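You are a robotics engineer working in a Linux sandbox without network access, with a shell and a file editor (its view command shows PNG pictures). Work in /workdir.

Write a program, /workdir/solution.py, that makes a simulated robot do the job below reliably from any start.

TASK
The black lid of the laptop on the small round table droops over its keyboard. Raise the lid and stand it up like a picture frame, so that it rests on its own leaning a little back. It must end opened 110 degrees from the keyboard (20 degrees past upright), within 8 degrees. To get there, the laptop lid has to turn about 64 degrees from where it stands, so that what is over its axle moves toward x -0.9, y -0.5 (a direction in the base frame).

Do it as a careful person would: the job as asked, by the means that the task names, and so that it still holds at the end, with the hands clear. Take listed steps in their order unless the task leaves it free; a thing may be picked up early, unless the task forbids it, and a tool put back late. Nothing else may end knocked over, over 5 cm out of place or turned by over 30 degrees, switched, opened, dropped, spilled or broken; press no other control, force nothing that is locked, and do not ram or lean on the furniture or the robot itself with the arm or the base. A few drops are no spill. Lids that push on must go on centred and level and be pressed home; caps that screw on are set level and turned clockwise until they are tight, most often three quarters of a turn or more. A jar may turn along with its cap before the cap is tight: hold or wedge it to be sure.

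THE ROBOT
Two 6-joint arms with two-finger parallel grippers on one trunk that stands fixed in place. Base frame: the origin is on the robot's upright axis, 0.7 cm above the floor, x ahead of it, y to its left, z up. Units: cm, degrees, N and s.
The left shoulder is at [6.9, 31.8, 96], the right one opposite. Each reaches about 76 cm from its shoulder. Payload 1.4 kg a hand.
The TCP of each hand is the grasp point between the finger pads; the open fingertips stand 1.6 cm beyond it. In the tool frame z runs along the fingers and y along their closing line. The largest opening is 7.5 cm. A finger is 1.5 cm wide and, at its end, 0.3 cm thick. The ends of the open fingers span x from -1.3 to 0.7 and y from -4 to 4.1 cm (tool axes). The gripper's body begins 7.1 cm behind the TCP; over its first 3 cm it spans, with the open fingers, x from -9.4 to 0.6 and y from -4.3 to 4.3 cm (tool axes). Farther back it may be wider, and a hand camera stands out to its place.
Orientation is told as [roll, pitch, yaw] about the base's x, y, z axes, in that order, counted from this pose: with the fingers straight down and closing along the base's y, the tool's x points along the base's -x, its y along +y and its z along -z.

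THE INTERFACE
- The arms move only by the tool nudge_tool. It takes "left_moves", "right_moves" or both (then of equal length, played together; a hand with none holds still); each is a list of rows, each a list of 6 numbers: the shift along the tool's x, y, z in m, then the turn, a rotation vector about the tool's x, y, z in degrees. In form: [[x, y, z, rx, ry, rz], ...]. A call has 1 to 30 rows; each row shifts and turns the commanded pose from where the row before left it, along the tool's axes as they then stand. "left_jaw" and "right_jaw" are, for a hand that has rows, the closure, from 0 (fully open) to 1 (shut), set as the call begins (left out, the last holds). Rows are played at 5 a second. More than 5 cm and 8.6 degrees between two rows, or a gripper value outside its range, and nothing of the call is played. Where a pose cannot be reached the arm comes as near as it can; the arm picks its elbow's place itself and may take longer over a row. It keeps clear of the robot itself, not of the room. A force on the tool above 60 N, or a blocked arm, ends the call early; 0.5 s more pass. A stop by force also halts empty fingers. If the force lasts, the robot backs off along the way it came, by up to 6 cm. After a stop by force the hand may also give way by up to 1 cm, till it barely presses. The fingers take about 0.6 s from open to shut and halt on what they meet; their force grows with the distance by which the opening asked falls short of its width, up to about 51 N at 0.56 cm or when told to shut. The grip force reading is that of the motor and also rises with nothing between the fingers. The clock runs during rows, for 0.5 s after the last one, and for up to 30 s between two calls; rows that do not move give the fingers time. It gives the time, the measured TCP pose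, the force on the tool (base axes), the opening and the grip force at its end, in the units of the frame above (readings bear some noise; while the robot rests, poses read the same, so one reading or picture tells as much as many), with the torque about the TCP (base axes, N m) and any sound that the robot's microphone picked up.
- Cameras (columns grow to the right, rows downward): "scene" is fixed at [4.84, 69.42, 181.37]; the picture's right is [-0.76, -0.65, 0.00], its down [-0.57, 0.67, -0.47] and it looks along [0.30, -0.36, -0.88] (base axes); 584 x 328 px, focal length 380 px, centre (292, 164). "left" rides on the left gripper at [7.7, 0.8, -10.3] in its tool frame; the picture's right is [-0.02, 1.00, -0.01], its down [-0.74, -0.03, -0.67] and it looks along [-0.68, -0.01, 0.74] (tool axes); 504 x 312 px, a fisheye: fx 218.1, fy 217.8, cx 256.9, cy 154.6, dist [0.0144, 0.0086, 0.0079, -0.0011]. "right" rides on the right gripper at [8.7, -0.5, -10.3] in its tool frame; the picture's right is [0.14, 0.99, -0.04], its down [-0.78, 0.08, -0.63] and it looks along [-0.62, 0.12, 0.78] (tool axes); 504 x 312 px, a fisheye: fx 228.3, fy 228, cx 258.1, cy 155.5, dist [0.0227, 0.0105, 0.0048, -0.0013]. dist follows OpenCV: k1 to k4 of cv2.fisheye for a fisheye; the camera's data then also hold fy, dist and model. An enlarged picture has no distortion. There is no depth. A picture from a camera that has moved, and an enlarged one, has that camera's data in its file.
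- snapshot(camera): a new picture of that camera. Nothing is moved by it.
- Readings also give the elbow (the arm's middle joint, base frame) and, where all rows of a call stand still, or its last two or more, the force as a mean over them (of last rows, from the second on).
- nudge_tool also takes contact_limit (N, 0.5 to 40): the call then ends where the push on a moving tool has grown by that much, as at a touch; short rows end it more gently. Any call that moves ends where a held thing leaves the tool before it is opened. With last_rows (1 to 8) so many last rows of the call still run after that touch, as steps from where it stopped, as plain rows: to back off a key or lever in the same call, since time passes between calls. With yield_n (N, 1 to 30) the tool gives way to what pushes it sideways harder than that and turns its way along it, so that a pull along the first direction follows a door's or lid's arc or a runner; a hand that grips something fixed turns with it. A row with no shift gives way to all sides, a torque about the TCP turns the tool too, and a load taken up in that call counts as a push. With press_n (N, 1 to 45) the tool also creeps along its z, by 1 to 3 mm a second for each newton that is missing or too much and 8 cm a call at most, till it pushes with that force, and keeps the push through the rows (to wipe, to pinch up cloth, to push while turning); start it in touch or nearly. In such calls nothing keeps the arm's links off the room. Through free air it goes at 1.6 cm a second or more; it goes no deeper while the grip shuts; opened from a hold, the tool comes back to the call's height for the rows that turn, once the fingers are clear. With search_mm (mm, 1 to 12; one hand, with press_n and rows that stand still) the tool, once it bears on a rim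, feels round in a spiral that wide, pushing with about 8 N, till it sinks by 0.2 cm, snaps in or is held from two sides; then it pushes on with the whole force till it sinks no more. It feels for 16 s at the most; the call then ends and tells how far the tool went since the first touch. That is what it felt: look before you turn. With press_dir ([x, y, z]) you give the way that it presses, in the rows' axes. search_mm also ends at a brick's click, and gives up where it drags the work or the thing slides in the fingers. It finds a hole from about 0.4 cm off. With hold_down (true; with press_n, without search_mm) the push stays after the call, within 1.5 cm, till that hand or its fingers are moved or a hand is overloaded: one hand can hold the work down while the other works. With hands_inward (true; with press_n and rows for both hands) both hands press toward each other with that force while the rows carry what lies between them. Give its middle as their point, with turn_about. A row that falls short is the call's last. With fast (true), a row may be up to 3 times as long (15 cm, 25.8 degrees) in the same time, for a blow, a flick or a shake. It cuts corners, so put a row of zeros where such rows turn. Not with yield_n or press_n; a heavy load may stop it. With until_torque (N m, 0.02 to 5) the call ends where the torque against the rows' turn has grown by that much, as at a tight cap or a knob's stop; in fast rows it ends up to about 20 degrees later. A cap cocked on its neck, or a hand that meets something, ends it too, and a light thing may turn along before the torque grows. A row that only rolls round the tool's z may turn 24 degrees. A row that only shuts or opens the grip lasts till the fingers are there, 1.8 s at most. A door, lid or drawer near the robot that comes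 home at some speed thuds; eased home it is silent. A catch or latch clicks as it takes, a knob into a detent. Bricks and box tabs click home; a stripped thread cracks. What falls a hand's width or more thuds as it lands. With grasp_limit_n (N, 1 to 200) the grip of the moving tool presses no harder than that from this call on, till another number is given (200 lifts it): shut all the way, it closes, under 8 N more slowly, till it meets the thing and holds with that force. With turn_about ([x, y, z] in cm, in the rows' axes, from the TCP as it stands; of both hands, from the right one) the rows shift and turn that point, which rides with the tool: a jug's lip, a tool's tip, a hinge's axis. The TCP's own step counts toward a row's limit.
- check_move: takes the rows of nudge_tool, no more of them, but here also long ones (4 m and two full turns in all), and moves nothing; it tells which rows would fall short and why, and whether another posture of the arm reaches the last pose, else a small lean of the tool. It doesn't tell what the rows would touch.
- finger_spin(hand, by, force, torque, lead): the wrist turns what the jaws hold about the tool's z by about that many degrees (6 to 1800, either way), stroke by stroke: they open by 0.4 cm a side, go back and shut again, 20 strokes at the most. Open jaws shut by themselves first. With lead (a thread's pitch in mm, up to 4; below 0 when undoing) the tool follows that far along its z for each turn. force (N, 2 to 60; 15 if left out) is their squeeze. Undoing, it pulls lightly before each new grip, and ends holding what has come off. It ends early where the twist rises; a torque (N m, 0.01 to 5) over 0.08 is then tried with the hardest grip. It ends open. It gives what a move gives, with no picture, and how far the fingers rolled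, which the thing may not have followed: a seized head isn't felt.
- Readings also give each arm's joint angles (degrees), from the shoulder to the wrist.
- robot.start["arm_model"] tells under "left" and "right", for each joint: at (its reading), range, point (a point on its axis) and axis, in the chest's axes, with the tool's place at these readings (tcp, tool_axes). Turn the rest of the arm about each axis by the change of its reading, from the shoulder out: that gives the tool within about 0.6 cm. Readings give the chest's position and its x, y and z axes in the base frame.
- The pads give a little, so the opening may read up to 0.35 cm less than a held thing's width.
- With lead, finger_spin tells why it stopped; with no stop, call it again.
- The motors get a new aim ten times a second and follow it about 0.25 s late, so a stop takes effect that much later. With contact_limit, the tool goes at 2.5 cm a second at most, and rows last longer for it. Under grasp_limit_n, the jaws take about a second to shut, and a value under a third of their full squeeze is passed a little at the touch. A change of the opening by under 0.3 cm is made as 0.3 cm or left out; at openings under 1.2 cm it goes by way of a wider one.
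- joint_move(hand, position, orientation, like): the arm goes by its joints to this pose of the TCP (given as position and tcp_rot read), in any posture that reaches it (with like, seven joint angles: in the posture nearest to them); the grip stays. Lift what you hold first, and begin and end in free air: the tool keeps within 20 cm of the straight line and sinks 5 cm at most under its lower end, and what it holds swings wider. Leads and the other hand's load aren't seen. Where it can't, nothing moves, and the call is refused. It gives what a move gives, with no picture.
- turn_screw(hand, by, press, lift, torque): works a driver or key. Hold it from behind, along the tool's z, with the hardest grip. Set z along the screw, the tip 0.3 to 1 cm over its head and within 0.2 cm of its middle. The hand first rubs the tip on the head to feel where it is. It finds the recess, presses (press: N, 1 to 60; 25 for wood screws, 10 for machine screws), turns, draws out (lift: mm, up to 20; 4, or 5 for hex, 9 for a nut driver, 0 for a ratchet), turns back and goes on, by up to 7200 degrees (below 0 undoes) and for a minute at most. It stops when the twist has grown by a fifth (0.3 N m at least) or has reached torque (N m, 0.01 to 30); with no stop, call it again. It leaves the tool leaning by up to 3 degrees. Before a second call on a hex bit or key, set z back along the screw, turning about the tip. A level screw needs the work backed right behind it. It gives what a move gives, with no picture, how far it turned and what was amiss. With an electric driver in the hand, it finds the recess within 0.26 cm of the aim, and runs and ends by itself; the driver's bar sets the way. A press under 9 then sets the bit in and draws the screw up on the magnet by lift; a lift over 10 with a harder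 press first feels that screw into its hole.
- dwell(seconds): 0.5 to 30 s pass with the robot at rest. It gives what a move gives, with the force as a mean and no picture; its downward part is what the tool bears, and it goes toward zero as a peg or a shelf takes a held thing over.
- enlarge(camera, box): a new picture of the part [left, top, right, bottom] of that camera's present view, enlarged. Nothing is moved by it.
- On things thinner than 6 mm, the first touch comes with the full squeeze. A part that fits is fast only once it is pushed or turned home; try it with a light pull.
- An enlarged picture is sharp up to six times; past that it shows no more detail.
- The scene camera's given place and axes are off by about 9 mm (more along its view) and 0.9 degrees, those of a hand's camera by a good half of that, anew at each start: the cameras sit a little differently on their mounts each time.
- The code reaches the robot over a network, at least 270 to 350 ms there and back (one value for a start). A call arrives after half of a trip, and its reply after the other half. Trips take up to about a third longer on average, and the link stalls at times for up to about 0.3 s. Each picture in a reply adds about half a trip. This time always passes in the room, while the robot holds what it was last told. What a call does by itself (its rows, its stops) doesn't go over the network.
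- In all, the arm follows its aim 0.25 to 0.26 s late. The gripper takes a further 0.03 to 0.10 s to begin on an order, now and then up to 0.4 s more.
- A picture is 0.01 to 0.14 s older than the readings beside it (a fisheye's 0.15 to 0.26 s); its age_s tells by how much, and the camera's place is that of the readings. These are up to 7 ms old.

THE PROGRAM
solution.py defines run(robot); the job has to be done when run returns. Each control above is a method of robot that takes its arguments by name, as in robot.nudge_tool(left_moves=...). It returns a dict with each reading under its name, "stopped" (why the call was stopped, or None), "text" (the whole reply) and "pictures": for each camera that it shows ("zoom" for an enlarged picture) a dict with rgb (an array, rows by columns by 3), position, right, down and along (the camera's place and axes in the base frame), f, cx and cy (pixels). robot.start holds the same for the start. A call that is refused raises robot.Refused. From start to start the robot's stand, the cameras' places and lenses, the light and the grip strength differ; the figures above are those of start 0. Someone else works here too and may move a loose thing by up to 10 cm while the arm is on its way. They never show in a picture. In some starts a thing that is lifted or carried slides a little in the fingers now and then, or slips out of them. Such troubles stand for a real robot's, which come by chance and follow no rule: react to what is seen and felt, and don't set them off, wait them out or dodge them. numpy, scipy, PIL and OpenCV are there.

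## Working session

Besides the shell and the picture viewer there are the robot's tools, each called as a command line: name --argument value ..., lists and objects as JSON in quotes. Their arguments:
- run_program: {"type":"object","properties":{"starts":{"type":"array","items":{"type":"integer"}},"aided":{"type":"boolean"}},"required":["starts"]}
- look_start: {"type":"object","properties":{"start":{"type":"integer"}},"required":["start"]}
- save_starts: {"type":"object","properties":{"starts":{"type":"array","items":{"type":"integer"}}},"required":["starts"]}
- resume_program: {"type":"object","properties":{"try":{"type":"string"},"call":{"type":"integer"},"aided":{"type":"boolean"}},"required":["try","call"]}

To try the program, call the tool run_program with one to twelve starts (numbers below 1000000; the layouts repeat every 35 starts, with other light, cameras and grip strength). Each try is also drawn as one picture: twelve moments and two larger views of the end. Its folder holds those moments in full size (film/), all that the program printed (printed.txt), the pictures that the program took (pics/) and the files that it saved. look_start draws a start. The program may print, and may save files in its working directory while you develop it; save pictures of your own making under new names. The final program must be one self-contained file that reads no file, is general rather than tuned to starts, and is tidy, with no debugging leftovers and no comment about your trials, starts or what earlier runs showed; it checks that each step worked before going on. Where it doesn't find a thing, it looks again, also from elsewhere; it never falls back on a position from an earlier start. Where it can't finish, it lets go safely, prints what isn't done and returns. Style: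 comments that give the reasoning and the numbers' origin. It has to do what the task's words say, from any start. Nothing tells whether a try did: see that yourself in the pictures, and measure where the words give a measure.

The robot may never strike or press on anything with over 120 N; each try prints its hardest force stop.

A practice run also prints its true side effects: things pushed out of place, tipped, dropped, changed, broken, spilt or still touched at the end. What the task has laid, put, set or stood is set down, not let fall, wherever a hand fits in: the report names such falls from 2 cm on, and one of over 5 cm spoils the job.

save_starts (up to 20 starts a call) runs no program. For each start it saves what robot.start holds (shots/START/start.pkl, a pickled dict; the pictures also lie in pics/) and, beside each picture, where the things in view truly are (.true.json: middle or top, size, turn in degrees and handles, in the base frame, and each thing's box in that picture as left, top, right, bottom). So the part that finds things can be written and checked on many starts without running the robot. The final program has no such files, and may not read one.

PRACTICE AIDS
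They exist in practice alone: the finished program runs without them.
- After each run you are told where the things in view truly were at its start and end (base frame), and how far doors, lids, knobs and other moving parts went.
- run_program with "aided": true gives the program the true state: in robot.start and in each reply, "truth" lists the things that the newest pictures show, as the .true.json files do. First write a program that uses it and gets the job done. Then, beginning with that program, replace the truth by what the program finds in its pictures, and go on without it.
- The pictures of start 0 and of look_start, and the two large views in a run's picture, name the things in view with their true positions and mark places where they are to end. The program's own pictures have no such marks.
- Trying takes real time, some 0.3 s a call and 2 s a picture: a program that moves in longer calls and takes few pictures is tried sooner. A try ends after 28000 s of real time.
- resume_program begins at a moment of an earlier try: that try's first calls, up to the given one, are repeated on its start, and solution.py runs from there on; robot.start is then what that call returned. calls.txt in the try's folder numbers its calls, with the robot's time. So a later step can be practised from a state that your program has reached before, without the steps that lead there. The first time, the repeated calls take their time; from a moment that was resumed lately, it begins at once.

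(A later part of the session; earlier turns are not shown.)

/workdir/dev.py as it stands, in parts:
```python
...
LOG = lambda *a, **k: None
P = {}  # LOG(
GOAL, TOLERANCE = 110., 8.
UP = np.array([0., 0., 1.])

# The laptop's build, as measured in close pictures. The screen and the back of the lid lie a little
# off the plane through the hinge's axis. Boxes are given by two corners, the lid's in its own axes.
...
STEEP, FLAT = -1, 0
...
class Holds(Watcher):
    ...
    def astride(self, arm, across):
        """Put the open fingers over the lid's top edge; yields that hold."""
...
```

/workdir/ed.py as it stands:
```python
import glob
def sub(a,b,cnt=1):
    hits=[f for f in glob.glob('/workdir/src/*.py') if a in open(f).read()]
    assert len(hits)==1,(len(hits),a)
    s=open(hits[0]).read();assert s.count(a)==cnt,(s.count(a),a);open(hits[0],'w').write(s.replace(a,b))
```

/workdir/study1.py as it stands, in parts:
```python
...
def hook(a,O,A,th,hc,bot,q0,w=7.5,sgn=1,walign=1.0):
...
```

```bash
cd /workdir; head -c 28000 src/4_job.py
```

```text
# ---------------------------------------------------------------------------------- getting about

TRUNK = np.array([[-12, -36, 0], [12, 36, 102]])
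# The other things stand left of the laptop's own place: tall ones beside it, low ones nearer by.
CLUTTER = np.array([[[2, 16, 0], [40, 60, 34]], [[-16, 16, 0], [40, 60, 9]]])
ASIDES = ([0, 0, 0], [-6, -6, 0], [6, -8, -5], [0, 8, 3])  # other viewpoints, for a look that fails
WELL_SEEN = 1.5 * CHANCE


def box_distance(points, box):
    beyond = np.maximum(box[0] - points, points - box[1])
    return np.linalg.norm(np.maximum(beyond, 0), axis=1) + np.minimum(beyond.max(axis=1), 0)


def apart(a, b, point=CENTRE):
    return np.linalg.norm(a.world(point) - b.world(point))


class Watcher(Rig):
    """Keeps track of the laptop, and takes the hands past it."""

    def __init__(self, robot):
        super().__init__(robot)
        table = find_table(robot.start['pictures'].values())
        # Until it has been seen, a laptop with an upright lid in mid-table stands in for it.
        self.laptop = self.home = Laptop(table + BASE_HEIGHT * UP, bearing(table), 90)
        self.slips = {}
        self.busy = False  # a hand has left its viewpoint since the last look

    def drawn(self):
        """How far the laptop is from its own place, toward the robot."""
        return CENTRE[0] - self.home.local(self.laptop.world(CENTRE))[0]

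    def travel(self, arm, goal, opening=0):
        """Go straight if that is clear of everything by 3 cm, else by way of one or two sampled postures."""
        def room(q):
            centres, radii = arm.balls(q, max(opening, arm.width))
            local = self.laptop.local(centres)
            distances = [box_distance(local @ lid_axes(self.laptop.angle).T, LID), box_distance(local, BASE),
                         centres[:, 2] - self.laptop.hinge[2], box_distance(centres, TRUNK),
                         *(box_distance(self.home.local(centres), box) for box in CLUTTER)]
            return np.r_[(distances - radii).min(axis=1), self.clearance(arm, q, opening) - 2]

        def clear(a, b):
            return all(np.all(room(q) > need) for q in np.linspace(a, b, 2 + int(np.abs(b - a).max() / 4)))

        start = arm.aim
        need = np.minimum(3, np.minimum(room(start), room(goal)) - .3)
        spread = np.random.default_rng(0).normal(size=(600, 6)) * np.linspace(0, 1, 600)[:, None] ** .5
        outward, inward = [start], [goal]
        for q in np.clip((start + goal) / 2 + spread * [30, 40, 50, 50, 40, 40], arm.low, arm.high):
            pairs = []
            if clear(q, start):
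                outward.append(q)
                pairs += [(q, b) for b in inward]
            if clear(q, goal):
                inward.append(q)
                pairs += [(a, q) for a in outward]
            way = next((pair for pair in pairs if clear(*pair)), None)
            if way:
                for stop in (*way, goal):
                    if stop is not arm.aim:
                        self.move({arm: stop}, {arm: opening})
                if np.abs(arm.joints - goal).max() > 15:  # a free arm comes to rest within about 5 degrees
                    arm.aim = arm.joints
                    raise Halted(f'the {arm.side} arm has not got where it was sent')
                return
        raise Halted(f'the {arm.side} hand finds no clear way')

    def sight(self, arms, anew=False):
        """The laptop as the scene camera and these hands now show it, or None if they do not.

        Its height and the cameras' slips are found anew only at first, when both hands are free.
        """
        views = {}
        for name, arm in [('scene', None)] + [(arm.side, arm) for arm in arms]:
            picture = self.robot.snapshot(camera=name)['pictures'][name]
            pivot, doubt = (arm.place(arm.joints), HAND_DOUBT) if arm else (np.array(picture['position']), SCENE_DOUBT)
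            known = (np.zeros(7), doubt) if anew else (self.slips[name], doubt / 4)
            views[name] = View(picture, self.laptop.middle(), pivot, *known)
        search = (44, np.arange(36, 90, 6), 3) if anew else (20, np.arange(36, 130, 6), .01)
        fit = locate(list(views.values()), self.laptop, *search)
        LOG(self, 'sight', views=views, fit=fit)
        if max(fit.shares[1:]) < WELL_SEEN:
            return None
        if anew:
            self.slips = dict(zip(views, fit.slips))
        return fit.laptop

    def observe(self, anew=False):
        """Draw the hands back and look; if that fails, look from elsewhere."""
        arms = [self.right, self.left]
        for aside in ASIDES:
            try:
                for arm in arms:
                    self.travel(arm, view_pose(arm, self.laptop.middle(), aside))
            except Halted:
                continue
            seen = self.sight(arms, anew)
            if seen:
                self.laptop, self.home, self.busy = seen, seen if anew else self.home, False
                return
        raise GivenUp('the laptop cannot be made out')

    def approach(self, arm, goal, opening=0):
        """Travel, and let the other hand see whether someone has moved the laptop meanwhile."""
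        before = self.laptop

        def moved(seen):  # the bounds are about three times the scatter of a look
            return not seen or apart(seen, before) > 1.7 or abs(seen.yaw - before.yaw) > 4

        self.travel(arm, goal, opening)
        if not self.busy and moved(self.sight([self.other(arm)])):
            self.observe()
            if moved(self.laptop):
                self.home = Laptop.of(self.home.numbers() + self.laptop.numbers() - before.numbers())
                raise Halted('the laptop has been moved')
            self.laptop = before
            self.travel(arm, goal, opening)
        self.busy = True


# -------------------------------------------------------------------------------------------- steps

# From the right shoulder to the seat: so far out it can press with 19 N, with 25 N, and with steep fingers.
REACH, STRONG_REACH, STEEP_REACH = 72.5, 66, 65
# From the seat: the right hand comes in from the side, over the laptop's plug and under its lid.
WAY_IN = ([-4, -14, 11], [-2, -10, 4.5], [-.5, -4, 3], [0, 0, 1.7])
# It leaves straight up, out of the cable's loop. A rising hand stays about 1.3 cm below its aim.
WAY_OUT = ([0, 0, 3], [0, -3, 4], [-2, -15, 10])
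# Fingers that are to back the base go right down to the table first, so as not to slide over it.
WAY_BEHIND = ([-4.5, -10, 4], [-2.5, -10, 0], [-2.5, -10, -2.5], [-.7, -10, -1.4])
SQUARE = dict(shut=True, wrist=70, least=0)  # a lightly loaded pinch, with the pads flat on the lid
PULL_ACROSS = -8  # pulling nearly in line with the seat does not twist the laptop


class Holds(Watcher):
    """The ways in which a hand takes hold of the laptop. Each lets go again, also when it is halted."""

    def __init__(self, robot):
        super().__init__(robot)
        self.seat, self.stance, self.elbow_room = SEAT, FLAT, 5.3

    def distance(self):
        return np.linalg.norm(self.laptop.world(SEAT) - self.right.points[1])

    def tip(self, laptop):
        return laptop.local(self.right.place(self.right.bent(), lower_tip(self.right.width)))

    def seated(self, stage=0, lift=0):
        return wedge_pose(self.right, self.laptop, self.stance + stage, self.seat + lift * UP)[0]

    def pressing(self, force):
        return self.right.pushing(self.seated(), lower_tip(0), self.laptop.axes @ force)

    @contextmanager
    def holding_down(self, firmly=False):
        """Set the right fingertip on the palm rest, and feel how high that is.

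        For a firm hold the fingers stand steep if they can. Once the laptop has been drawn from under
        the cable, they also bear further out, on a longer lever. An arm at full stretch swings its camera
        toward the lid's side, so it keeps 1 cm further right.
        """
        right, distance = self.right, self.distance()
        self.stance, reach = (STEEP, STEEP_REACH) if firmly and distance < STEEP_REACH else (FLAT, REACH - 1)
        self.seat = SEAT + [np.clip(reach - distance, 0, 2.5) * (firmly and self.drawn() > 8), -int(distance > 69), 0]
        outside, *way = (right.shifted(self.seated(), self.laptop.axes @ offset) for offset in WAY_IN)
        self.approach(right, outside)
        try:
            for q in way:
                self.move({right: q}, step=1.7)
            self.move({right: self.pressing([0, 0, -12])}, step=1.5, wait=1)
            tip = self.tip(self.laptop)
            LOG(self, 'seated', st=self.stance, f=tip[0] * 10, h=tip[1] * 10, z=tip[2] * 10)
            if np.any(np.abs(tip - self.seat) > [4.5, 3, 3]):
                raise Halted('the fingertip has not found the palm rest')
            self.seat[2] = tip[2]
            yield
            if right.strain(right.aim) > 6:  # lifted under load, the tip would drag the laptop
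                self.move({right: self.pressing([0, 0, -2])}, step=2)
        finally:
            for offset in WAY_OUT:
                self.move({right: right.shifted(self.seated(), self.laptop.axes @ offset)}, {right: 0}, step=2)

    @contextmanager
    def backing(self):
        """Bring the shut left fingers up behind the base; yields their aim for a given push on it."""
        left, laptop = self.left, self.laptop
        outside, *way = (backstop_pose(left, laptop, spot) for spot in WAY_BEHIND)
        self.travel(left, outside)
        try:
            for q in way:
                self.move({left: q}, step=1.5)
            yield lambda push: left.pushing(way[-1], FINGERTIP, laptop.axes @ [push, 0, -4])
        finally:
            for q in (way[0], outside):
                self.move({left: q}, step=2)

    @contextmanager
    def astride(self, arm, across):
        """Put the open fingers over the lid's top edge; yields that hold."""
        hook = Hook(arm, self.laptop, across)
        outside, *way = way_astride(arm, hook.q, hook.skew)
        self.approach(arm, outside, OPEN)
        try:
            for q in way:
                self.move({arm: q}, step=1.7)
            rot = arm.pose(hook.q)[1]
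            self.move({arm: arm.pushing(hook.q, [0, 0, 0], 2 * rot[:, 2] + 3.5 * pad_normal(arm, rot))}, step=1.5, wait=1)
            hook.feel()
            hook.first_radius = hook.radius
            LOG(self, 'straddled', skew=hook.skew, est=hook.angle, r=hook.radius * 10)
            yield hook
        finally:
            q = arm.bent()
            rot = arm.pose(q)[1]
            gap, ahead = -pad_normal(arm, rot) * np.interp(arm.width, [4, 7], [0, 2]), rot[:, 2]
            with suppress(Halted):  # unload first, so that the hand does not spring
                self.move({arm: q}, step=1, grasp_limit_n=8)
            self.move({arm: arm.shifted(q, gap - ahead)}, {arm: OPEN}, step=.5, wait=2, grasp_limit_n=FULL_GRIP)
            self.move({arm: arm.shifted(q, gap - 8 * ahead + 2 * UP)}, step=2)
            LOG(self, 'off')


class Hands(Holds):
    """What the hands do to the laptop."""

    def wedge(self):
        """Prise the lid up with the right hand's heel; tells whether the hand got through its stroke.

        The push on the sloping screen would shove the laptop toward the robot, so the left fingers
        back its rear edge.
        """
        left, right, laptop = self.left, self.right, self.laptop
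        # The stroke begins at the stage where the heel is still just clear of the screen.
        stages = list(np.arange(6, np.interp(laptop.angle, [46, 54, 62], [1.6, 2.8, 3.6]), -.2))
        with self.holding_down(), self.backing() as backing:
            self.move({right: self.seated(lift=1)}, step=2)
            self.move({right: self.seated(min(stages[-1] - .1, 3), .7)}, step=2)
            q, heave, trim, waited = self.seated(stages[-1]), 0., np.zeros(3), 0
            while waited < 12:
                q, opening = wedge_pose(right, laptop, stages[-1], self.seat, q)
                tip, top = right.place(q, [lower_tip(opening), heel(opening)])
                angle = bearing(laptop.local(top)[::2])
                normal = laptop.axes @ lid_axes(angle)[2]
                trim[2] = -12 - .7 * heave  # the tip bears down harder than the heel lifts
                lead = right.lead(q, tip, laptop.axes @ trim) + right.lead(q, top, heave * normal)
                share = right.share(q, lead)
                heave *= share
                aim, spare = q + share * lead, right.lead(q, tip, -.5 * heave * UP)  # what is left stops it rearing
                self.move({right: aim + right.share(aim, spare) * spare, left: backing(max(1, .85 * heave - 3))},
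                          {right: opening}, step=1.5, wait=1, grasp_limit_n=FULL_GRIP)
                lag = (top - right.place(right.bent(), heel(opening))) @ normal
                strayed = self.tip(laptop) - self.seat
                self.laptop = laptop.opened(max(angle, laptop.angle))
                LOG(self, 'wedge', s=stages[-1] * 100, heave=heave, sh=share * 100, lag=lag * 10, f=strayed[0] * 10, h=strayed[1] * 10, z=strayed[2] * 10)
                # The arm gives about 1 cm to 3 N, so this gain takes up a lag in one go.
                heave = max(0, heave + np.clip(3 * lag, -4, 3))
                trim = np.clip(trim - .5 * (strayed - [1.3 * lag, 0, 0]), -6, 6)
                waited += 1 if share == 1 else 4
                if strayed[2] > 1.2 or heave > 27 or len(stages) == 1 and lag < .5:
                    break
                if lag < .8 and len(stages) > 1:
                    stages.pop()
                    waited = 0
            # Both hands ease off together before the heel sinks, or the left one would shove the laptop.
            self.move({right: right.pushing(q, lower_tip(opening), -12 * UP), left: backing(0)}, step=2)
            q, opening = wedge_pose(right, laptop, min(stages[-1] - .2, 3.8), self.seat, q)
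            self.move({right: right.pushing(q, lower_tip(opening), -4 * UP)}, {right: opening}, step=2)
            for opening in (opening, 0):  # the fingers shut only once they are above the cable
                self.move({right: self.seated(1.5, 3.5)}, {right: opening}, step=2, wait=2)
        return stages[-1] > 5.5

    def drag(self, arm, way, across, held=False):
        """Slide the laptop nearer by its lid's top edge, and a little away from the other things.

        When it is held, the right fingertip rides along and keeps it from rearing up or twisting.
        """
        laptop, turned = self.laptop, np.clip(self.home.yaw - self.laptop.yaw, -way, way)
        with self.astride(arm, across) as hook:
            def touching():
                return laptop.world([hook.pad(), self.tip(laptop)][:1 + held])

            spots, forces = laptop.local(touching()), np.array([[-2., 0], [0, 0]][:1 + held])
            aimed = waited = 0
            while waited < 9:
                self.laptop = Laptop(laptop.world([-aimed, -.15 * aimed, 0]), laptop.yaw + turned * aimed / way, laptop.angle)
                hook.q, hook.skew = hook_pose(arm, self.laptop, across, hook.q)
                # Bearing down like this keeps the pad on the edge, and is too little to shut a soft hinge.
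                goals = {arm: arm.pushing(hook.q, bite(arm, hook.skew), laptop.axes @ [*forces[0], .45 * forces[0, 0] - 4])}
                if held:
                    goals[self.right] = self.pressing([*forces[1], -12])
                self.move(goals, step=1.2)
                lags = (self.laptop.world(spots) - touching()) @ laptop.axes
                LOG(self, 'drag', d=aimed * 10, s=hook.skew, **{f'F{i}': v for i, v in enumerate(forces.ravel())}, **{f'e{i}': 10 * v for i, v in enumerate(lags.ravel())})
                forces = np.clip(forces + np.clip(1.5 * lags[:, :2], -2, 2), [-18 if held else -13, -4], [2, 4])
                following = lags[:, 0].min() > -1
                if np.abs(lags[:, 2]).max() > 2.5 or following and aimed == way:
                    break
                aimed, waited = (min(way, aimed + 1), 0) if following else (aimed, waited + 1)

    def tug(self, hook, ahead, held, strayed=(0, 0)):
        """Put the hook's torque on the lid. The right fingertip, if it holds the base, answers most of the shove."""
        aim, shove, opening, grip = hook.hauling(ahead)
        goals = {self.left: aim}
        if held:
            # The push keeps within the least friction that the fingertip may have, till it is dragged back.
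            press, friction = (34, .26) if self.stance == STEEP else (30, .2)
            push = np.clip(2 + .5 * shove, 0, friction * press) + np.clip(-P.get('kf',6) * strayed[0], 0, max(3, P.get('cf',0) * shove))
            side = -P.get('ff',0) * shove - np.clip(P.get('kh',0) * strayed[1], 0, P.get('ch',.3) * shove)
            goals[self.right] = self.pressing([push, side, -press])
        self.move(goals, {self.left: opening}, step=1.5, wait=1, grasp_limit_n=grip)
        hook.feel()
        self.laptop = hook.laptop.opened(hook.angle)

    def haul(self, across, held=True, sparing=False):
        """Draw the lid up to the goal by its top edge; tells whether it got there.

        When sparing, it stops where a hand would be apt to slip, since a better hold is to be had.
        """
        laptop = self.laptop
        with self.astride(self.left, across) as hook:
            first, highest, seat, strayed = hook.angle, hook.radius, self.tip(laptop), np.zeros(3)
            # The felt angle runs 2 to 3 degrees ahead of the true one; near the goal the last look tells how far.
            goal, widest, waited = GOAL + (first - laptop.angle if laptop.angle > 90 else 2), first, 0
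            while True:
                hook.shut |= hook.skew < 56 and hook.torque > .5  # a loose lid is simply drawn by the far finger
                wanted, before = min(4, 1 + .6 * (goal - hook.angle)), hook.angle
                self.tug(hook, wanted * np.interp(hook.skew, [40, 65], [1, .25]), held, strayed)
                strayed = (self.tip(laptop) - seat) * held
                LOG(self, 'pull', s=hook.skew, T=hook.torque * 10, est=hook.angle, r=hook.radius * 10, f=10 * strayed[0], h=10 * strayed[1], z=10 * strayed[2])
                widest, waited = (hook.angle, 0) if hook.angle > widest + 1 else (widest, waited + 1)
                arrived, highest = hook.angle > goal - 1, max(highest, hook.radius)
                # A laptop that slides takes the fingertip along, and its lid's edge comes nearer without rising.
                dragged = np.hypot(min(0, strayed[0]), strayed[1]) > (5 if hook.angle > 90 else P.get('lim',1.4))
                sinking = hook.angle < min(85, first + 20) and hook.radius < highest - P.get('lim',1.4)
                slipped = strayed[0] > 3 or abs(strayed[2]) > 1.2 or not 17 < hook.radius < LID_LENGTH + 3.5
                straining = hook.torque > np.interp(hook.skew, [45, 52, 70], [7, 2.9, 1.8]) or strayed[0] > .6
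                if arrived or dragged or sinking or slipped or held and self.hindered or sparing and straining or waited > 14:
                    break
                # The arm gives 4 degrees to 1 N m, so this takes up two thirds of what the lid has lagged.
                change = np.clip(.16 * (.8 * wanted - hook.angle + before), -1, .55)
                hook.torque = np.clip(hook.torque + change, 0, 6.5 if held else 2)
            for share in (.6, .4):  # arms and grip ease off together, or the one that still pushes would run away
                hook.torque *= share
                self.tug(hook, 0, held)
                LOG(self, 'ease', est=hook.angle)
        return arrived

    def pull(self, sparing=False):
        """Set the lid to the goal while the base is held down; tells whether it got there."""
        def roomy(across):  # the left hand must pass the right arm on its way in, and all along the lid's arc
            arc = [hook_pose(left, self.laptop.opened(angle), across) for angle in np.linspace(self.laptop.angle, GOAL + 4, 5)]
            way = [(way_astride(left, *arc[0])[-1], OPEN)] + [(q, OPEN if skew > 40 else 3) for q, skew in arc]
            return all(self.clearance(left, *posture) > self.elbow_room for posture in way)

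        left = self.left
        self.elbow_room, self.hindered = self.elbow_room + 2 * self.hindered, False
        with self.holding_down(firmly=True):
            self.move({self.right: self.pressing([2, 0, -28])}, step=1.5)
            if self.laptop.angle > GOAL:
                return self.guide(self.laptop.opened(GOAL))
            return self.haul(next(filter(roomy, range(PULL_ACROSS, 8)), 8), sparing=sparing)

    def guide(self, end):
        """Pinch the middle of the lid's top edge, and lead the laptop to this place and angle."""
        left, laptop = self.left, self.laptop
        with self.astride(left, 0) as hook:
            q = hook_pose(left, laptop, 0, hook.q, **SQUARE)[0]
            self.move({left: q}, {left: 3}, step=1.5)
            self.move({left: q}, {left: 0}, wait=5, grasp_limit_n=35)
            LOG(self, 'pinched')
            if left.width < EMPTY:
                raise Halted('the fingers have missed the lid')
            offset, way = left.bent() - q, end.numbers() - laptop.numbers()
            heading = way[:3] / max(1, np.linalg.norm(way[:3]))
            way[:3] += .7 * heading  # so much is lost in the play of the joints
            # The lead begins as 3 N against the table's friction, and then takes up whatever lag is left.
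            lead = left.lead(q, laptop.hinge + 8 * UP, 3 * heading)
            count = 1 + int(np.linalg.norm(way / [2, 2, 2, 5, 5]))
            for share in np.minimum(np.arange(1, count + 8) / count, 1):
                self.laptop = Laptop.of(laptop.numbers() + share * way)
                q = hook_pose(left, self.laptop, 0, q, **SQUARE)[0]
                self.move({left: q + left.share(q, lead) * lead}, step=.8)
                lead = np.clip(lead + .6 * (q + offset - left.bent()), -15, 15)
                LOG(self, 'guide', **{f'l{i}': v for i, v in enumerate(lead)}, lag=10 * np.linalg.norm(left.place(q + offset) - left.place(left.bent())))
                if share == 1 and np.linalg.norm((left.place(q + offset) - left.place(left.bent()))[:2]) < .4:
                    return True
        return False


# ---------------------------------------------------------------------------------------------- job

# How far the laptop may be drawn in for a better hold, and to get it within reach at all: the table
# behind it is free that far, and its rear corners come to the table's edge at 22 cm.
ROOM, MOST_ROOM = 11.5, 20
# The cable on the palm rest slips off when the laptop is drawn in, and is pushed ahead of it on the way
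# back. Stopping this much short of its place keeps both of them within 5 cm of where they were.
BACK_TO = [-2.8, .6, 0]
GOOD_SKEW = 32  # from here on a pinch holds the stiffest hinge; each cm nearer gains about 2.5 degrees


class Job(Hands):
    """Chooses each step from what the last look showed and from what the hands have found out."""

    def __init__(self, robot):
        super().__init__(robot)
        self.stiff = False  # the hinge has withstood a hand
        self.loose = False  # the lid rises without the base being held
        self.sticky = False  # the laptop tips rather than slides
        self.wedged = False
        self.drags = self.guides = self.failures = 0
        self.stroke = 3.5

    def skew(self, arm, across):
        return hook_pose(arm, self.laptop, across)[1]

    def fetch(self, arm, way):
        """Draw the laptop nearer with one hand, by short strokes until it has been seen to slide.

        Taking it to one side of its middle steers it, and walks it over a sticky table.
        """
        before, twist = self.laptop, self.home.yaw - self.laptop.yaw
        choices = (np.clip(twist / 3, -2, 2), -3) if not self.sticky else (5, 2) if twist > 4 else ()
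        self.drag(arm, min(way, self.stroke), next((across for across in choices if self.skew(arm, across) < MAX_SKEW), -6))
        self.observe()
        self.loose = self.laptop.angle > before.angle + 5
        slid = apart(self.laptop, before) > .4 * min(way, self.stroke)
        self.sticky |= not (slid or self.loose)
        self.stroke = 3.5 if self.sticky else 8

    def improve_hold(self, way):
        """Draw the laptop nearer with both hands, or with the right till the left can get behind the lid."""
        self.drags += 1
        for across, most in ((-4, 62), (-2, 68), (0, 72), (2, MAX_SKEW - 1)):
            if self.skew(self.left, across) < most:
                with self.holding_down():
                    self.drag(self.left, min(way, 8 - across), across, held=True)
                return self.observe()
        self.fetch(self.right, way)

    def raise_lid(self):
        laptop = self.laptop
        distance, drawn = self.distance(), self.drawn()
        if distance > REACH and drawn < MOST_ROOM and self.skew(self.left, 0) < MAX_SKEW:
            return self.fetch(self.left, distance - REACH + 2)
        skew = self.skew(self.left, PULL_ACROSS)
        way = max(min(ROOM - drawn, (skew - GOOD_SKEW) / 2.5), min(MOST_ROOM - drawn, distance - STRONG_REACH))
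        may_drag = way > 2.5 and self.drags < 4 + 3 * self.sticky
        may_wedge = not self.wedged and skew > (54 if self.stiff else 48) and laptop.angle < 64
        if may_wedge:
            self.wedged = True
            self.stiff |= not self.wedge()
        elif may_drag and (self.stiff or skew > 72):
            self.improve_hold(way)
            # Nearer by, the right arm is stronger, so the wedge is worth one more go at the end of the way.
            self.wedged = apart(self.laptop, self.home) < ROOM - 2.5
            return
        elif skew > MAX_SKEW + 1:
            raise GivenUp('the left hand cannot get behind the lid')
        elif self.failures > 3:
            raise GivenUp('the hinge is too stiff for the hold that the hands can get')
        else:
            self.stiff |= not self.pull(sparing=may_drag)
        self.observe()
        self.failures += not (may_wedge or may_drag) and self.laptop.angle < laptop.angle + 3 + 4 * apart(self.laptop, laptop)

    def step(self):
        """Do the next thing and look at what came of it; tells whether there was anything to do."""
        laptop, home = self.laptop, self.home
        if apart(laptop, home) > MOST_ROOM + 6 or abs(laptop.yaw - home.yaw) > 45:
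            raise GivenUp('the laptop has slid too far to go on safely')
        # A look is good to about 1.5 degrees and 0.4 cm. Until it has been set right, less is put up with.
        short = GOAL - laptop.angle > (TOLERANCE - 1.5 if self.guides or self.failures else 4.5)
        over = laptop.angle - GOAL > TOLERANCE - 2.5
        misplaced = max(apart(laptop, home), apart(laptop, home, PLUG)) > (3.7 if self.guides < 2 else 4.6)
        if short and not self.loose:
            self.raise_lid()
            return True
        if short:
            self.loose = self.haul(0, held=False)
        elif over and not self.loose and self.distance() < REACH:
            self.pull()
        elif over or misplaced:
            self.guides += 1
            if self.guides > 5:
                raise GivenUp('the laptop does not go where it is led')
            self.guide(home.shifted(BACK_TO).opened(GOAL if over or self.loose else laptop.angle))
        else:
            return False
        self.observe()
        return True

    def work(self):
        for _ in range(2):  # the first look only aims the second
            self.observe(anew=True)
        unsure = False
        for _ in range(20):
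            try:
                if unsure:
                    self.observe()
                unsure = False
                if not self.step():
                    return
            except Halted as why:
                print(f'A step was halted: {why}')
                un
```

```bash
cd /workdir; tail -c +28001 src/4_job.py; cat build.py; cat wrap.py | head -80
```

```text
sure = True
        raise GivenUp('the steps have run out')

    def withdraw(self):
        for arm in (self.left, self.right):
            self.travel(arm, view_pose(arm, self.laptop.middle()))


def run(robot):
    job = Job(robot)
    try:
        job.work()
        print(f'Done: the lid stands at {job.laptop.angle:.0f} degrees.')
    except (GivenUp, Halted, robot.Refused) as why:
        print(f'Not done: {why}. The lid was last at {job.laptop.angle:.0f} degrees, '
              f'and the laptop {apart(job.laptop, job.home):.0f} cm from its place.')
        with suppress(Halted, robot.Refused):
            job.withdraw()
import glob,sys
src='\n\n'.join(open(f).read() for f in sorted(glob.glob('/workdir/src/*.py')))
open('/workdir/dev.py','w').write(src)
open('/workdir/final.py','w').write(''.join(l for l in src.splitlines(True) if 'LOG(' not in l and not l.startswith('LOG =')))
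import sys; sys.path.insert(0,'/workdir')
import pickle, time, numpy as np, dev
from lib import truth, lidframe
BLIND=False
def lap(t):
    O,f,h,th=lidframe(t);return dev.Laptop(O,dev.bearing(f),th)
def run(robot):
    data=[];lines=[];short=[];forces=[];moves=[];snaps=[];first={};errs=[];shares=[];now={};tilts=[]
    def note(r):
        for k,n in(('cable','usb cable'),('lid','laptop lid')):
            if truth(r,n): now[k]=truth(r,n);first.setdefault(k,now[k]);now[k+'t']=r['time']
        now['t']=r['time']
        if truth(r,'laptop lid'):
            L=lap(now['lid']);tilts.append(dev.bearing(L.local(now['lid']['handles'][0])[::2])-L.angle);first.setdefault('tilt',tilts[-1])
    class Spy:
        def __getattr__(s,n): return getattr(robot,n)
        def nudge_tool(s,**kw):
            r=robot.nudge_tool(**kw);note(r);moves[-1]['calls'].append((kw,{k:v for k,v in r.items() if k not in('pictures','truth')}|dict(cable=truth(r,'usb cable'),lid=truth(r,'laptop lid'))));return r
        def snapshot(s,**kw):
            r=robot.snapshot(**kw);snaps.append(r);r.setdefault('time',now.get('t',0));note(r);return r
    def state(L):
        first.setdefault('L',L);H=first['L'];d=H.local(L.world(dev.CENTRE))-dev.CENTRE
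        s=f'{L.angle:.0f}({d[0]:.0f} {d[1]:.0f}){L.yaw-H.yaw:.0f}'
        if now.get('cablet')==now.get('t'):
            c=H.local(now['cable']['centre'])-H.local(first['cable']['centre'])
            if np.linalg.norm(c)>.7: s+='c[%.0f %.0f %.0f]'%tuple(c)
        s=s.replace('-0','0')
        if s.split('c')[0]==now.get('s','').split('c')[0]:
            if 'c' in s and s!=now.get('s'): short.append(s[s.index('c'):])
        else:
            t=max(tilts or [first['tilt']])-first['tilt'];tilts.clear();short.append(s+('^%.0f'%t if t>2.5 else '')+'|')
        now['s']=s;return s
    def log(j,tag,**k):
        if tag=='sight':
            fit=k['fit'];T=lap(now['lid']) if now.get('lidt')==now.get('t') else None
            data.append(dict(pics={c:p for r in snaps for c,p in r['pictures'].items()},true=T and T.numbers(),near=j.laptop.numbers(),home=j.home.numbers(),fit=fit.laptop.numbers(),slips=fit.slips,shares=fit.shares,views={c:(v.pivot,v.slip,v.doubt) for c,v in k['views'].items()},things=[r.get('truth') for r in snaps]))
            snaps.clear();L=T or fit.laptop;s=state(L)
            e=np.r_[L.local(fit.laptop.hinge),(fit.laptop.numbers()-L.numbers())[3:]]
            if len(data)>1: errs.append(e)
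            shares.append(max(fit.shares[1:]))
            lines.append(f'sight {s} err {e.round(1)} shares {np.round(fit.shares,2)}')
            return
        if tag=='pull':forces.append(k['T'])
        lines.append(tag+' '+' '.join('%s %.0f'%x for x in k.items())+' w%.1f %.1f'%(j.left.width,j.right.width)+f' F {j.left.force.round(0)} {j.right.force.round(0)}')
    dev.LOG=log;old=dev.Rig.move;rng=np.random.default_rng(1)
    def sight(j,arms,anew=False,real=dev.Watcher.sight):
        if anew or not BLIND or now.get('blind') is False: return real(j,arms,anew)
        if 'blind' not in now:
            for c in('right','left','scene'):
                r=j.robot.snapshot(camera=c);now['blind']=bool(truth(r,'usb cable') and truth(r,'laptop lid'))
                if now['blind']: break
            else: del now['blind'];return real(j,arms,anew)
        L=dev.Laptop.of(lap(now['lid']).numbers()+data[1]['fit']-data[1]['true']+rng.normal(size=5)*[.15,.15,0,.3,.5])
        log(j,'sight',fit=dev.Fit(0,L,[],[1,1,1]),views={});return L
    dev.Watcher.sight=sight
    def move(self,goals,*a,**k):
        moves.append(dict(before={x.side:(x.aim.copy(),x.joints.copy()) for x in(self.left,self.right)},goals={x.side:q for x,q in goals.items()},calls=[],line=len(lines)));return old(self,goals,*a,**k)
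    dev.Rig.move=move
    for nm in('wedge','drag','pull','guide','haul'):
        def wrap(j,*a,f=getattr(dev.Hands,nm),nm=nm,**k):
            if nm=='haul' and k.get('held',True): short.append('%+.0f '%a[0]);return f(j,*a,**k)
            short.append((nm[0].upper() if nm!='drag' else ('D' if k.get('held') else a[0].side[0].upper())+'%+.0f'%a[2])+' '*(nm!='pull'));return f(j,*a,**k)
        setattr(dev.Hands,nm,wrap)
    t=time.process_time()
    try: dev.run(Spy())
    finally:
        pickle.dump((({k:v for k,v in robot.start.items() if k!='pictures'}),moves),open('moves.pkl','wb'));pickle.dump(data,open('data.pkl','wb'))
        open('log.txt','w').write('\n'.join(lines)+'\n');H=first.get('L');tail=''
        if 'cable' in first and H: tail=' cable at %.0f'%H.local(first['cable']['centre'])[0]
        if H and now.get('cablet')==now.get('t'): tail+=' end %.1f %.1f %.1f'%tuple(H.local(now['cable']['centre'])-H.local(first['cable']['centre']))
        lean=sum('leant' in c[1]['text'] or 'out of reach' in c[1]['text'] for m in moves for c in m['calls'])
        print('T%.0f'%np.median(forces or [0]),''.join(short),'err',' '.join('%.1f'%x for x in np.abs(errs).max(axis=0)),'sh %.2f'%min(shares)+tail,*(['LEAN',lean] if lean else []))
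```

```bash
cd /workdir; cp -r src src_v6_P; cat > e23.py <<'EOF'
from ed import sub
sub("P = {}  # LOG(\n","")
sub("[30, P.get('w',3)] * (laptop.axes[:, 1] @ r[:, 1:] - [0, P.get('lat',0)])","[30, 3] * (laptop.axes[:, 1] @ r[:, 1:])")
sub("""            # The push keeps within the least friction that the fingertip may have, till it is dragged back.
            press, friction = (34, .26) if self.stance == STEEP else (30, .2)
            push = np.clip(2 + .5 * shove, 0, friction * press) + np.clip(-P.get('kf',6) * strayed[0], 0, max(3, P.get('cf',0) * shove))
            side = -P.get('ff',0) * shove - np.clip(P.get('kh',0) * strayed[1], 0, P.get('ch',.3) * shove)
""","""            # The push keeps within the least friction that the fingertip may have. On a slippery table the
            # laptop drags it back and twists it to the left, and it resists that with 8 N a cm.
            press, friction = (34, .26) if self.stance == STEEP else (30, .2)
            push = np.clip(2 + .5 * shove, 0, friction * press) + np.clip(-8 * strayed[0], 0, max(3, .5 * shove))
            side = -.1 * shove - np.clip(8 * strayed[1], 0, .3 * shove)
""")
sub("return q + share * lead, -push[0], *(","return q + share * lead, max(0, -push[0]), *(")
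sub("(5 if hook.angle > 90 else P.get('lim',1.4))","(5 if hook.angle > 90 else leeway)")
sub("hook.radius < highest - P.get('lim',1.4)","hook.radius < highest - leeway")
sub("""        laptop = self.laptop
        with self.astride(self.left, across) as hook:
""","""        laptop, leeway = self.laptop, 1.4 if sparing else 2.2
        with self.astride(self.left, across) as hook:
""")
EOF
PYTHONPATH=. python e23.py; python build.py; grep -n "P\.get" dev.py; cat st28.py | head -60; cat try2.py | head -70
```

```text
import os;os.environ['OMP_NUM_THREADS']='1';os.environ['OPENBLAS_NUM_THREADS']='1'
import sys,dev,multiprocessing as mp
from sim import *
def one(a):
    k,P=a;g=np.random.default_rng(k);M=dev;dev.P.clear();dev.P.update(P or {})
    at=[g.uniform(41,51),g.uniform(-7,4),g.uniform(-14,-3),g.uniform(55,66)];tau=g.uniform(3,4.6);mut=.13*2.3**g.uniform();pad=g.uniform(.35,.9)
    s=Sim(1,tau=tau,mut=mut,mu=mut*1.2,pad=pad,seed=k,fr=g.uniform(.8,1.8),at=at)
    M.find_table=lambda p:np.r_[(s.O+s.A@[1,6,0])[:2],74]
    j=M.Job(s);e=g.normal(size=5)*[.5,.4,.45,.6,.6]+[.45,-.1,-.15,0,0]
    j.laptop=M.Laptop(s.O+s.A@e[:3],at[2]+e[3],at[3]+e[4]);j.home=j.laptop.shifted([10,0,0]);j.busy=True;rec=[]
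    dev.LOG=lambda j,tag,**k:(rec.append(k) if tag=='pull' else 0,print(tag,' '.join('%s %.0f'%x for x in k.items()),__import__("re").sub(r"@\[.*?\]|\.(?=[ \]])|left|ight","",s.show()).replace("  "," ")[:150]) if P.get('v') else 0)
    j.withdraw()
    try: j.pull()
    except dev.Halted: pass
    return (*s.state()[:4],max(r['f'] for r in rec)/10,min(r['h'] for r in rec)/10,tau,mut,pad,rec[0]['s'])
if __name__=='__main__':
  N=eval(sys.argv[2])
  with mp.Pool(2) as p:
    for P in eval(sys.argv[1]):
        R=np.array(p.map(one,[(k,P) for k in N]))
        print(P,'ok',(R[:,0]>100).sum(),'slide %.1f yaw %.1f'%(R[:,1].mean(),R[:,3].mean()),'end',np.percentile(R[R[:,0]>100,0],[0,50,100]).round(0) if (R[:,0]>100).any() else '','tipslip',(R[:,4]>1).sum(),(R[:,5]<-1).sum(),' '.join('%d:%.0f/%.0f/%.0f'%(k,r[0],r[1],r[3])+'t'*int(r[4]>1) for k,r in zip(N,R) if r[0]<100),flush=True)
  print(' '.join('%d:t%.1f m%.2f p%.2f s%.0f'%(k,*r[6:]) for k,r in zip(N,R) if r[0]<100))
import os;os.environ['OMP_NUM_THREADS']='1';os.environ['OPENBLAS_NUM_THREADS']='1'
import re,sys,io,contextlib,build,dev,multiprocessing as mp
from sim import *
def one(n,verbose=False,noise=0,P={},**kw):
    kw.setdefault('err',0)
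    s=Sim(n,**kw);rng=np.random.default_rng(n+77*kw.get('seed',0));e=rng.normal(size=5)*noise;rec=[];out=sys.stdout
    dev.find_table=lambda p:np.r_[(s.O+s.A@[1,6,0])[:2],74]
    def sight(j,arms,anew=False):
        b=s.d.body('base');R=b.xmat.reshape(3,3);x=e+rng.normal(size=5)*noise*[.5,.5,0,.7,.7]
        return dev.Laptop(np.r_[b.xpos[:2]*100,s.O[2]]+x[:3]*[.5,.5,.4],np.degrees(np.arctan2(R[1,0],R[0,0]))+.6*x[3],s.state()[0]+.6*x[4])
    dev.Watcher.sight=sight
    def log(j,tag,**k):
        if verbose and re.match(verbose,tag):print(tag,' '.join('%s %.0f'%x for x in k.items()),'w%.1f|'%(j.left.width),re.sub(r'\S*>table \[.*?\]@\[.*?\]|left|ight|\.(?=[ \]])'+('' if P.get('at') else r'|@\[.*?\]'),'',s.show()).replace('  ',' ').replace('  ',' ').replace('[ ','['),file=out)
    dev.LOG=log
    for nm in('wedge','drag','pull','guide','haul'):
        def wrap(j,*a,f=getattr(dev.Hands,nm),nm=nm,**k):
            if nm=='haul' and k.get('held',True): return f(j,*a,**k)
            t=nm[0].upper() if nm!='drag' else ('D' if k.get('held') else a[0].side[0].upper())+'%+.0f'%a[2]
            try: return f(j,*a,**k)
            finally: rec.append(t+' %.0f(%.0f %.0f)%.0f'%s.state()[:4])
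        setattr(dev.Hands,nm,wrap)
    buf=io.StringIO()
    with contextlib.redirect_stdout(buf): dev.run(s)
    msg=';'.join(dict.fromkeys(l.replace('A step was halted: ','').split('. The')[0] for l in buf.getvalue().splitlines() if not l.startswith('Done')))
    bad=' '.join(f'{k[0]}>{k[1]}:{v:.0f}'.replace('left','L').replace('right','R') for k,v in sorted(s.hits.items(),key=lambda x:-x[1]) if v>4 and(k[1] not in('lid','base','table') or not k[0][-2:] in('f0','f1','te','or')))[:70]
    th,x,y,yaw,tilt=s.state();ok=abs(th-110)<8 and np.hypot(x,y)<5 and abs(yaw)<30 and tilt<2
    return f"{'ok' if ok else 'FAIL'} {n},{kw.get('seed',0)} "+' '.join('%s%.2g'%(k[0],kw[k]) for k in('tau','pad','mut') if k in kw)+' |'+'|'.join(rec)+f'| tilt {s.maxtilt:.0f} {bad or ""} {msg}'.replace("'","")
def w(a):
    try: return str(a.get('P',''))+one(**a)
    except Exception as e:
        import traceback;return f'{a} EXC {traceback.format_exc()[-600:]}'
def R(n,seed,lo=.45,hi=4.8,**k):
    g=np.random.default_rng(n*100+seed);t=g.uniform(lo,hi);p=g.uniform(.35,.9);m=k.get('mut',.15*4.2**g.uniform());return dict(dict(n=n,seed=seed,err=1,noise=1,tau=t,pad=p,mut=m,mu=min(.5,m*g.uniform(.8,1.2)),fr=g.uniform(.8,1.8)),**k)
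if __name__=='__main__':
    A=eval(sys.argv[1])
    if isinstance(A,dict): print(one(verbose=sys.argv[2],**A))
    else:
        with mp.Pool(2,maxtasksperchild=1) as p:
            for r in p.imap(w,A):
                print(r,flush=True)
                if "EXC" in r: break
```

```bash
cd /workdir; ls | tr '\n' ' '; echo; ls -d */ | tail -20 | tr '\n' ' '; echo; cat an15.py; cat sh2.py
```

```text
__pycache__ aided.py an1.py an10.py an11.py an12.py an13.py an14.py an15.py an16.py an17.py an18.py an19.py an2.py an20.py an21.py an3.py an4.py an5.py an6.py an7.py an8.py an9.py batch.py bench.py build.py cal.py core.py core_hook.py core_old.py core_v3.py core_v4.py core_v5.py dev.py e1.py e10.py e11.py e12.py e13.py e14.py e15.py e16.py e17.py e18.py e19.py e2.py e20.py e21.py e22.py e23.py e3.py e4.py e5.py e6.py e7.py e8.py e9.py ed.py exp1.py exp2.py exp3.py exp4.py exp5.py exp6.py exp7.py eyes.py final.py final_v1.py final_v2.py geo.py job.py job_hook.py job_old.py job_ratchet.py job_v3.py job_v4.py job_v5.py kin.py lever.py lib.py ov.py photo.py pics rect.py replay.py rp.py rs.py runs s1.py s2.py s3.py s4.py s5.py s6.py s7.py s8.py s9.py sh1.py sh2.py sheet.py sheet2.py sheet3.py shots sim.py solution.py src src_v1 src_v2_backstop src_v3_unfold src_v4_staged src_v5 src_v6_P st10.py st11.py st12.py st13.py st14.py st15.py st16.py st17.py st18.py st19.py st20.py st21.py st22.py st23.py st24.py st25.py st26.py st27.py st28.py st29.py st4.py st5.py st6.py st7.py st8.py st9.py start0 study1.py study2.py study3.py t.py tab.py tb.pkl tb.py tb2.py top.py top2.py tr.py try1.py try2.py wrap.py x1.py x2.py 
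__pycache__/ pics/ runs/ shots/ src/ src_v1/ src_v2_backstop/ src_v3_unfold/ src_v4_staged/ src_v5/ src_v6_P/ start0/ 
import pickle,re,glob,sys
for d in sorted(glob.glob('runs/0[3-9]*_start*')):
    if d[5:]<sys.argv[1]: continue
    try: st,M=pickle.load(open(d+'/moves.pkl','rb'));log=[l or 'x' for l in open(d+'/log.txt').read().splitlines()]+['end']
    except Exception: continue
    seen={}
    for i,m in enumerate(M):
        for kw,r in m['calls']:
            for l in r['text'].splitlines():
                if re.match(r'(time|left_|right_|chest|(left|right) joints allow)',l): continue
                k=re.sub(r'-?\d[\d.]*','#',l);k=re.sub(r'out of reach.*\(row #: ([^;]*).*',r'\1',k)[:48]
                seen.setdefault(k,[]).append((i,log[m['line']].split()[0],float((re.findall(r'-?\d[\d.]*',l) or [0])[-1])))
    for k,v in seen.items(): print(d[5:],k,len(v),'calls %d-%d'%(v[0][0],v[-1][0]),*{x[1] for x in v},'max',max(x[2] for x in v))
import pickle,sys,numpy as np,dev,cv2
from scipy.spatial.transform import Rotation
# per run: first, last-before-guide and last top-down view (camera slips taken out), 5 cm grid
rows=[]
for a in sys.argv[2:]:
    d,c=a.split(':');data=[x for x in pickle.load(open('runs/'+d+'/data.pkl','rb')) if len(x['views'])==3]
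    H=dev.Laptop.of(data[1]['fit']);f,h=np.mgrid[35:9:-.1,14:-26:-.1];ims=[]
    far=max(range(len(data)),key=lambda i:(-H.local(data[i]['fit'][:3])[0])+.3*i*(data[i]['fit'][4]>100))
    for x in(data[1],data[far],data[-1]):
        s=x['slips'][list(x['views']).index(c)];pv=x['views'][c][0];p=H.world(np.dstack([f,h,0*f-1.]))
        p=(p-pv-s[3:6])@Rotation.from_rotvec(s[:3],degrees=True).as_matrix()+pv
        im=np.nan_to_num(dev.colours(x['pics'][c],p)).clip(0,255).astype(np.uint8).copy()
        for u in range(0,260,50):
            for v in range(40,400,50): cv2.circle(im,(v,u),1,(0,255,255),-1)
        cv2.putText(im,d[9:],(3,12),0,.45,(0,255,0),1);ims.append(im)
    rows.append(np.hstack(ims))
cv2.imwrite(sys.argv[1],np.vstack(rows)[...,::-1])
```

```bash
cd /workdir; ls runs/054_start86 runs/054_start86/film | head -40; cat runs/054_start86/printed.txt; python sh2.py /tmp/a.png 054_start86:right 054_start85:right 054_start87:right
```

```text
runs/054_start86:
calls.txt
data.pkl
film
film.png
log.txt
moves.pkl
pics
printed.txt
solution.py

runs/054_start86/film:
00_0s.png
01_18s.png
02_52s.png
03_77s.png
04_112s.png
05_140s.png
06_186s.png
07_232s.png
08_307s.png
09_355s.png
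10_438s.png
11_450s.png
Done: the lid stands at 112 degrees.
T21 61(0 0)0|W 61(0 0)1|D+2 60(-5 -1)0|c[0 -1 0]D-2 59(-11 -2)-1|W c[-1 -3 -1]68(-11 -2)0|Pc[-1 -3 -1]-5 111(-12 -2)6|G 112(-2 1)1| err 1.4 0.2 1.0 0.7 2.5 sh 0.67 cable at 20Traceback (most recent call last):
  File "/workdir/sh2.py", line 6, in <module>
    d,c=a.split(':');data=[x for x in pickle.load(open('runs/'+d+'/data.pkl','rb')) if len(x['views'])==3]
                                                  ~~~~^^^^^^^^^^^^^^^^^^^^^^^^^^^^
FileNotFoundError: [Errno 2] No such file or directory: 'runs/054_start85/data.pkl'
```

View /tmp/a.png

```text
The path /tmp/a.png does not exist. Please provide a valid path.
```

```bash
cd /workdir; ls runs | grep -E '^05[0-9]' | tr '\n' ' '; for d in runs/05[1-4]*; do echo -n "$d "; tail -1 $d/printed.txt | cut -c1-200; done | grep G
```

```text
050_start102 050_start104 050_start107 050_start111 050_start119 050_start120 050_start90 050_start93 050_start94 050_start96 050_start98 050_start99 051_start90 051_start98 053_start90 054_start100 054_start101 054_start103 054_start86 054_start87 054_start88 054_start90 054_start91 054_start92 054_start95 054_start97 054_start98 runs/054_start86 T21 61(0 0)0|W 61(0 0)1|D+2 60(-5 -1)0|c[0 -1 0]D-2 59(-11 -2)-1|W c[-1 -3 -1]68(-11 -2)0|Pc[-1 -3 -1]-5 111(-12 -2)6|G 112(-2 1)1| err 1.4 0.2 1.0 0.7 2.5 sh 0.67 cable at 20
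runs/054_start87 T17 49(0 0)0|W 63(0 0)-1|P-4 64(-2 0)14|c[1 0 -1]D-4 64(-10 -4)4|Pc[-6 -5 -1]-2 109(-10 -5)9|G 110(-3 2)1| err 1.1 1.2 0.6 0.4 1.1 sh 0.63 cable at 20
runs/054_start90 T22 55(0 0)0|W 64(0 0)-2|P-5 64(-1 0)2|D-4 64(-12 -2)4|Pc[-2 -3 -1]-3 111(-14 -2)11|G 111(-3 0)0| err 0.5 0.8 0.5 0.5 0.7 sh 0.71 cable at 20
runs/054_start91 T33 55(0 0)0|W 56(-1 0)-1|D+2 55(-7 0)-1c[-3 -3 0]|D-2 54(-13 0)2|Pc[-4 -3 0]-4 55(-15 0)8|Pc[-4 -3 0]-3 109(-17 0)15|G 109(-4 0)-1| err 0.3 0.4 0.0 1.0 0.8 sh 0.66 cable at 22
runs/054_start95 T12 61(0 0)0|W 66(0 0)0|D+0 64(-8 -1)13|Pc[-1 -1 -1]+0 111(-8 -1)13|G 110(-3 2)2|G 110(-3 1)4| err 1.0 0.7 0.0 0.7 0.9 sh 0.63 cable at 23
runs/054_start98 T26 55(0 0)0|W 64(1 0)-1^4|c[1 -1 0]D-2 64(-7 0)2|Pc[0 -2 -1]-4 64(-10 1)12|Pc[0 -2 -1]-1 105(-12 0)18|Pc[0 -2 -1]+1 110(-12 1)17|G 110(-2 0)-3| err 0.5 1.0 0.2 0.7 0.9 sh 0.59 cable at 21
```

```bash
cd /workdir; python sh2.py /tmp/a.png 054_start86:right 054_start87:right 054_start90:right 054_start95:right
```

```text
(no output)
```

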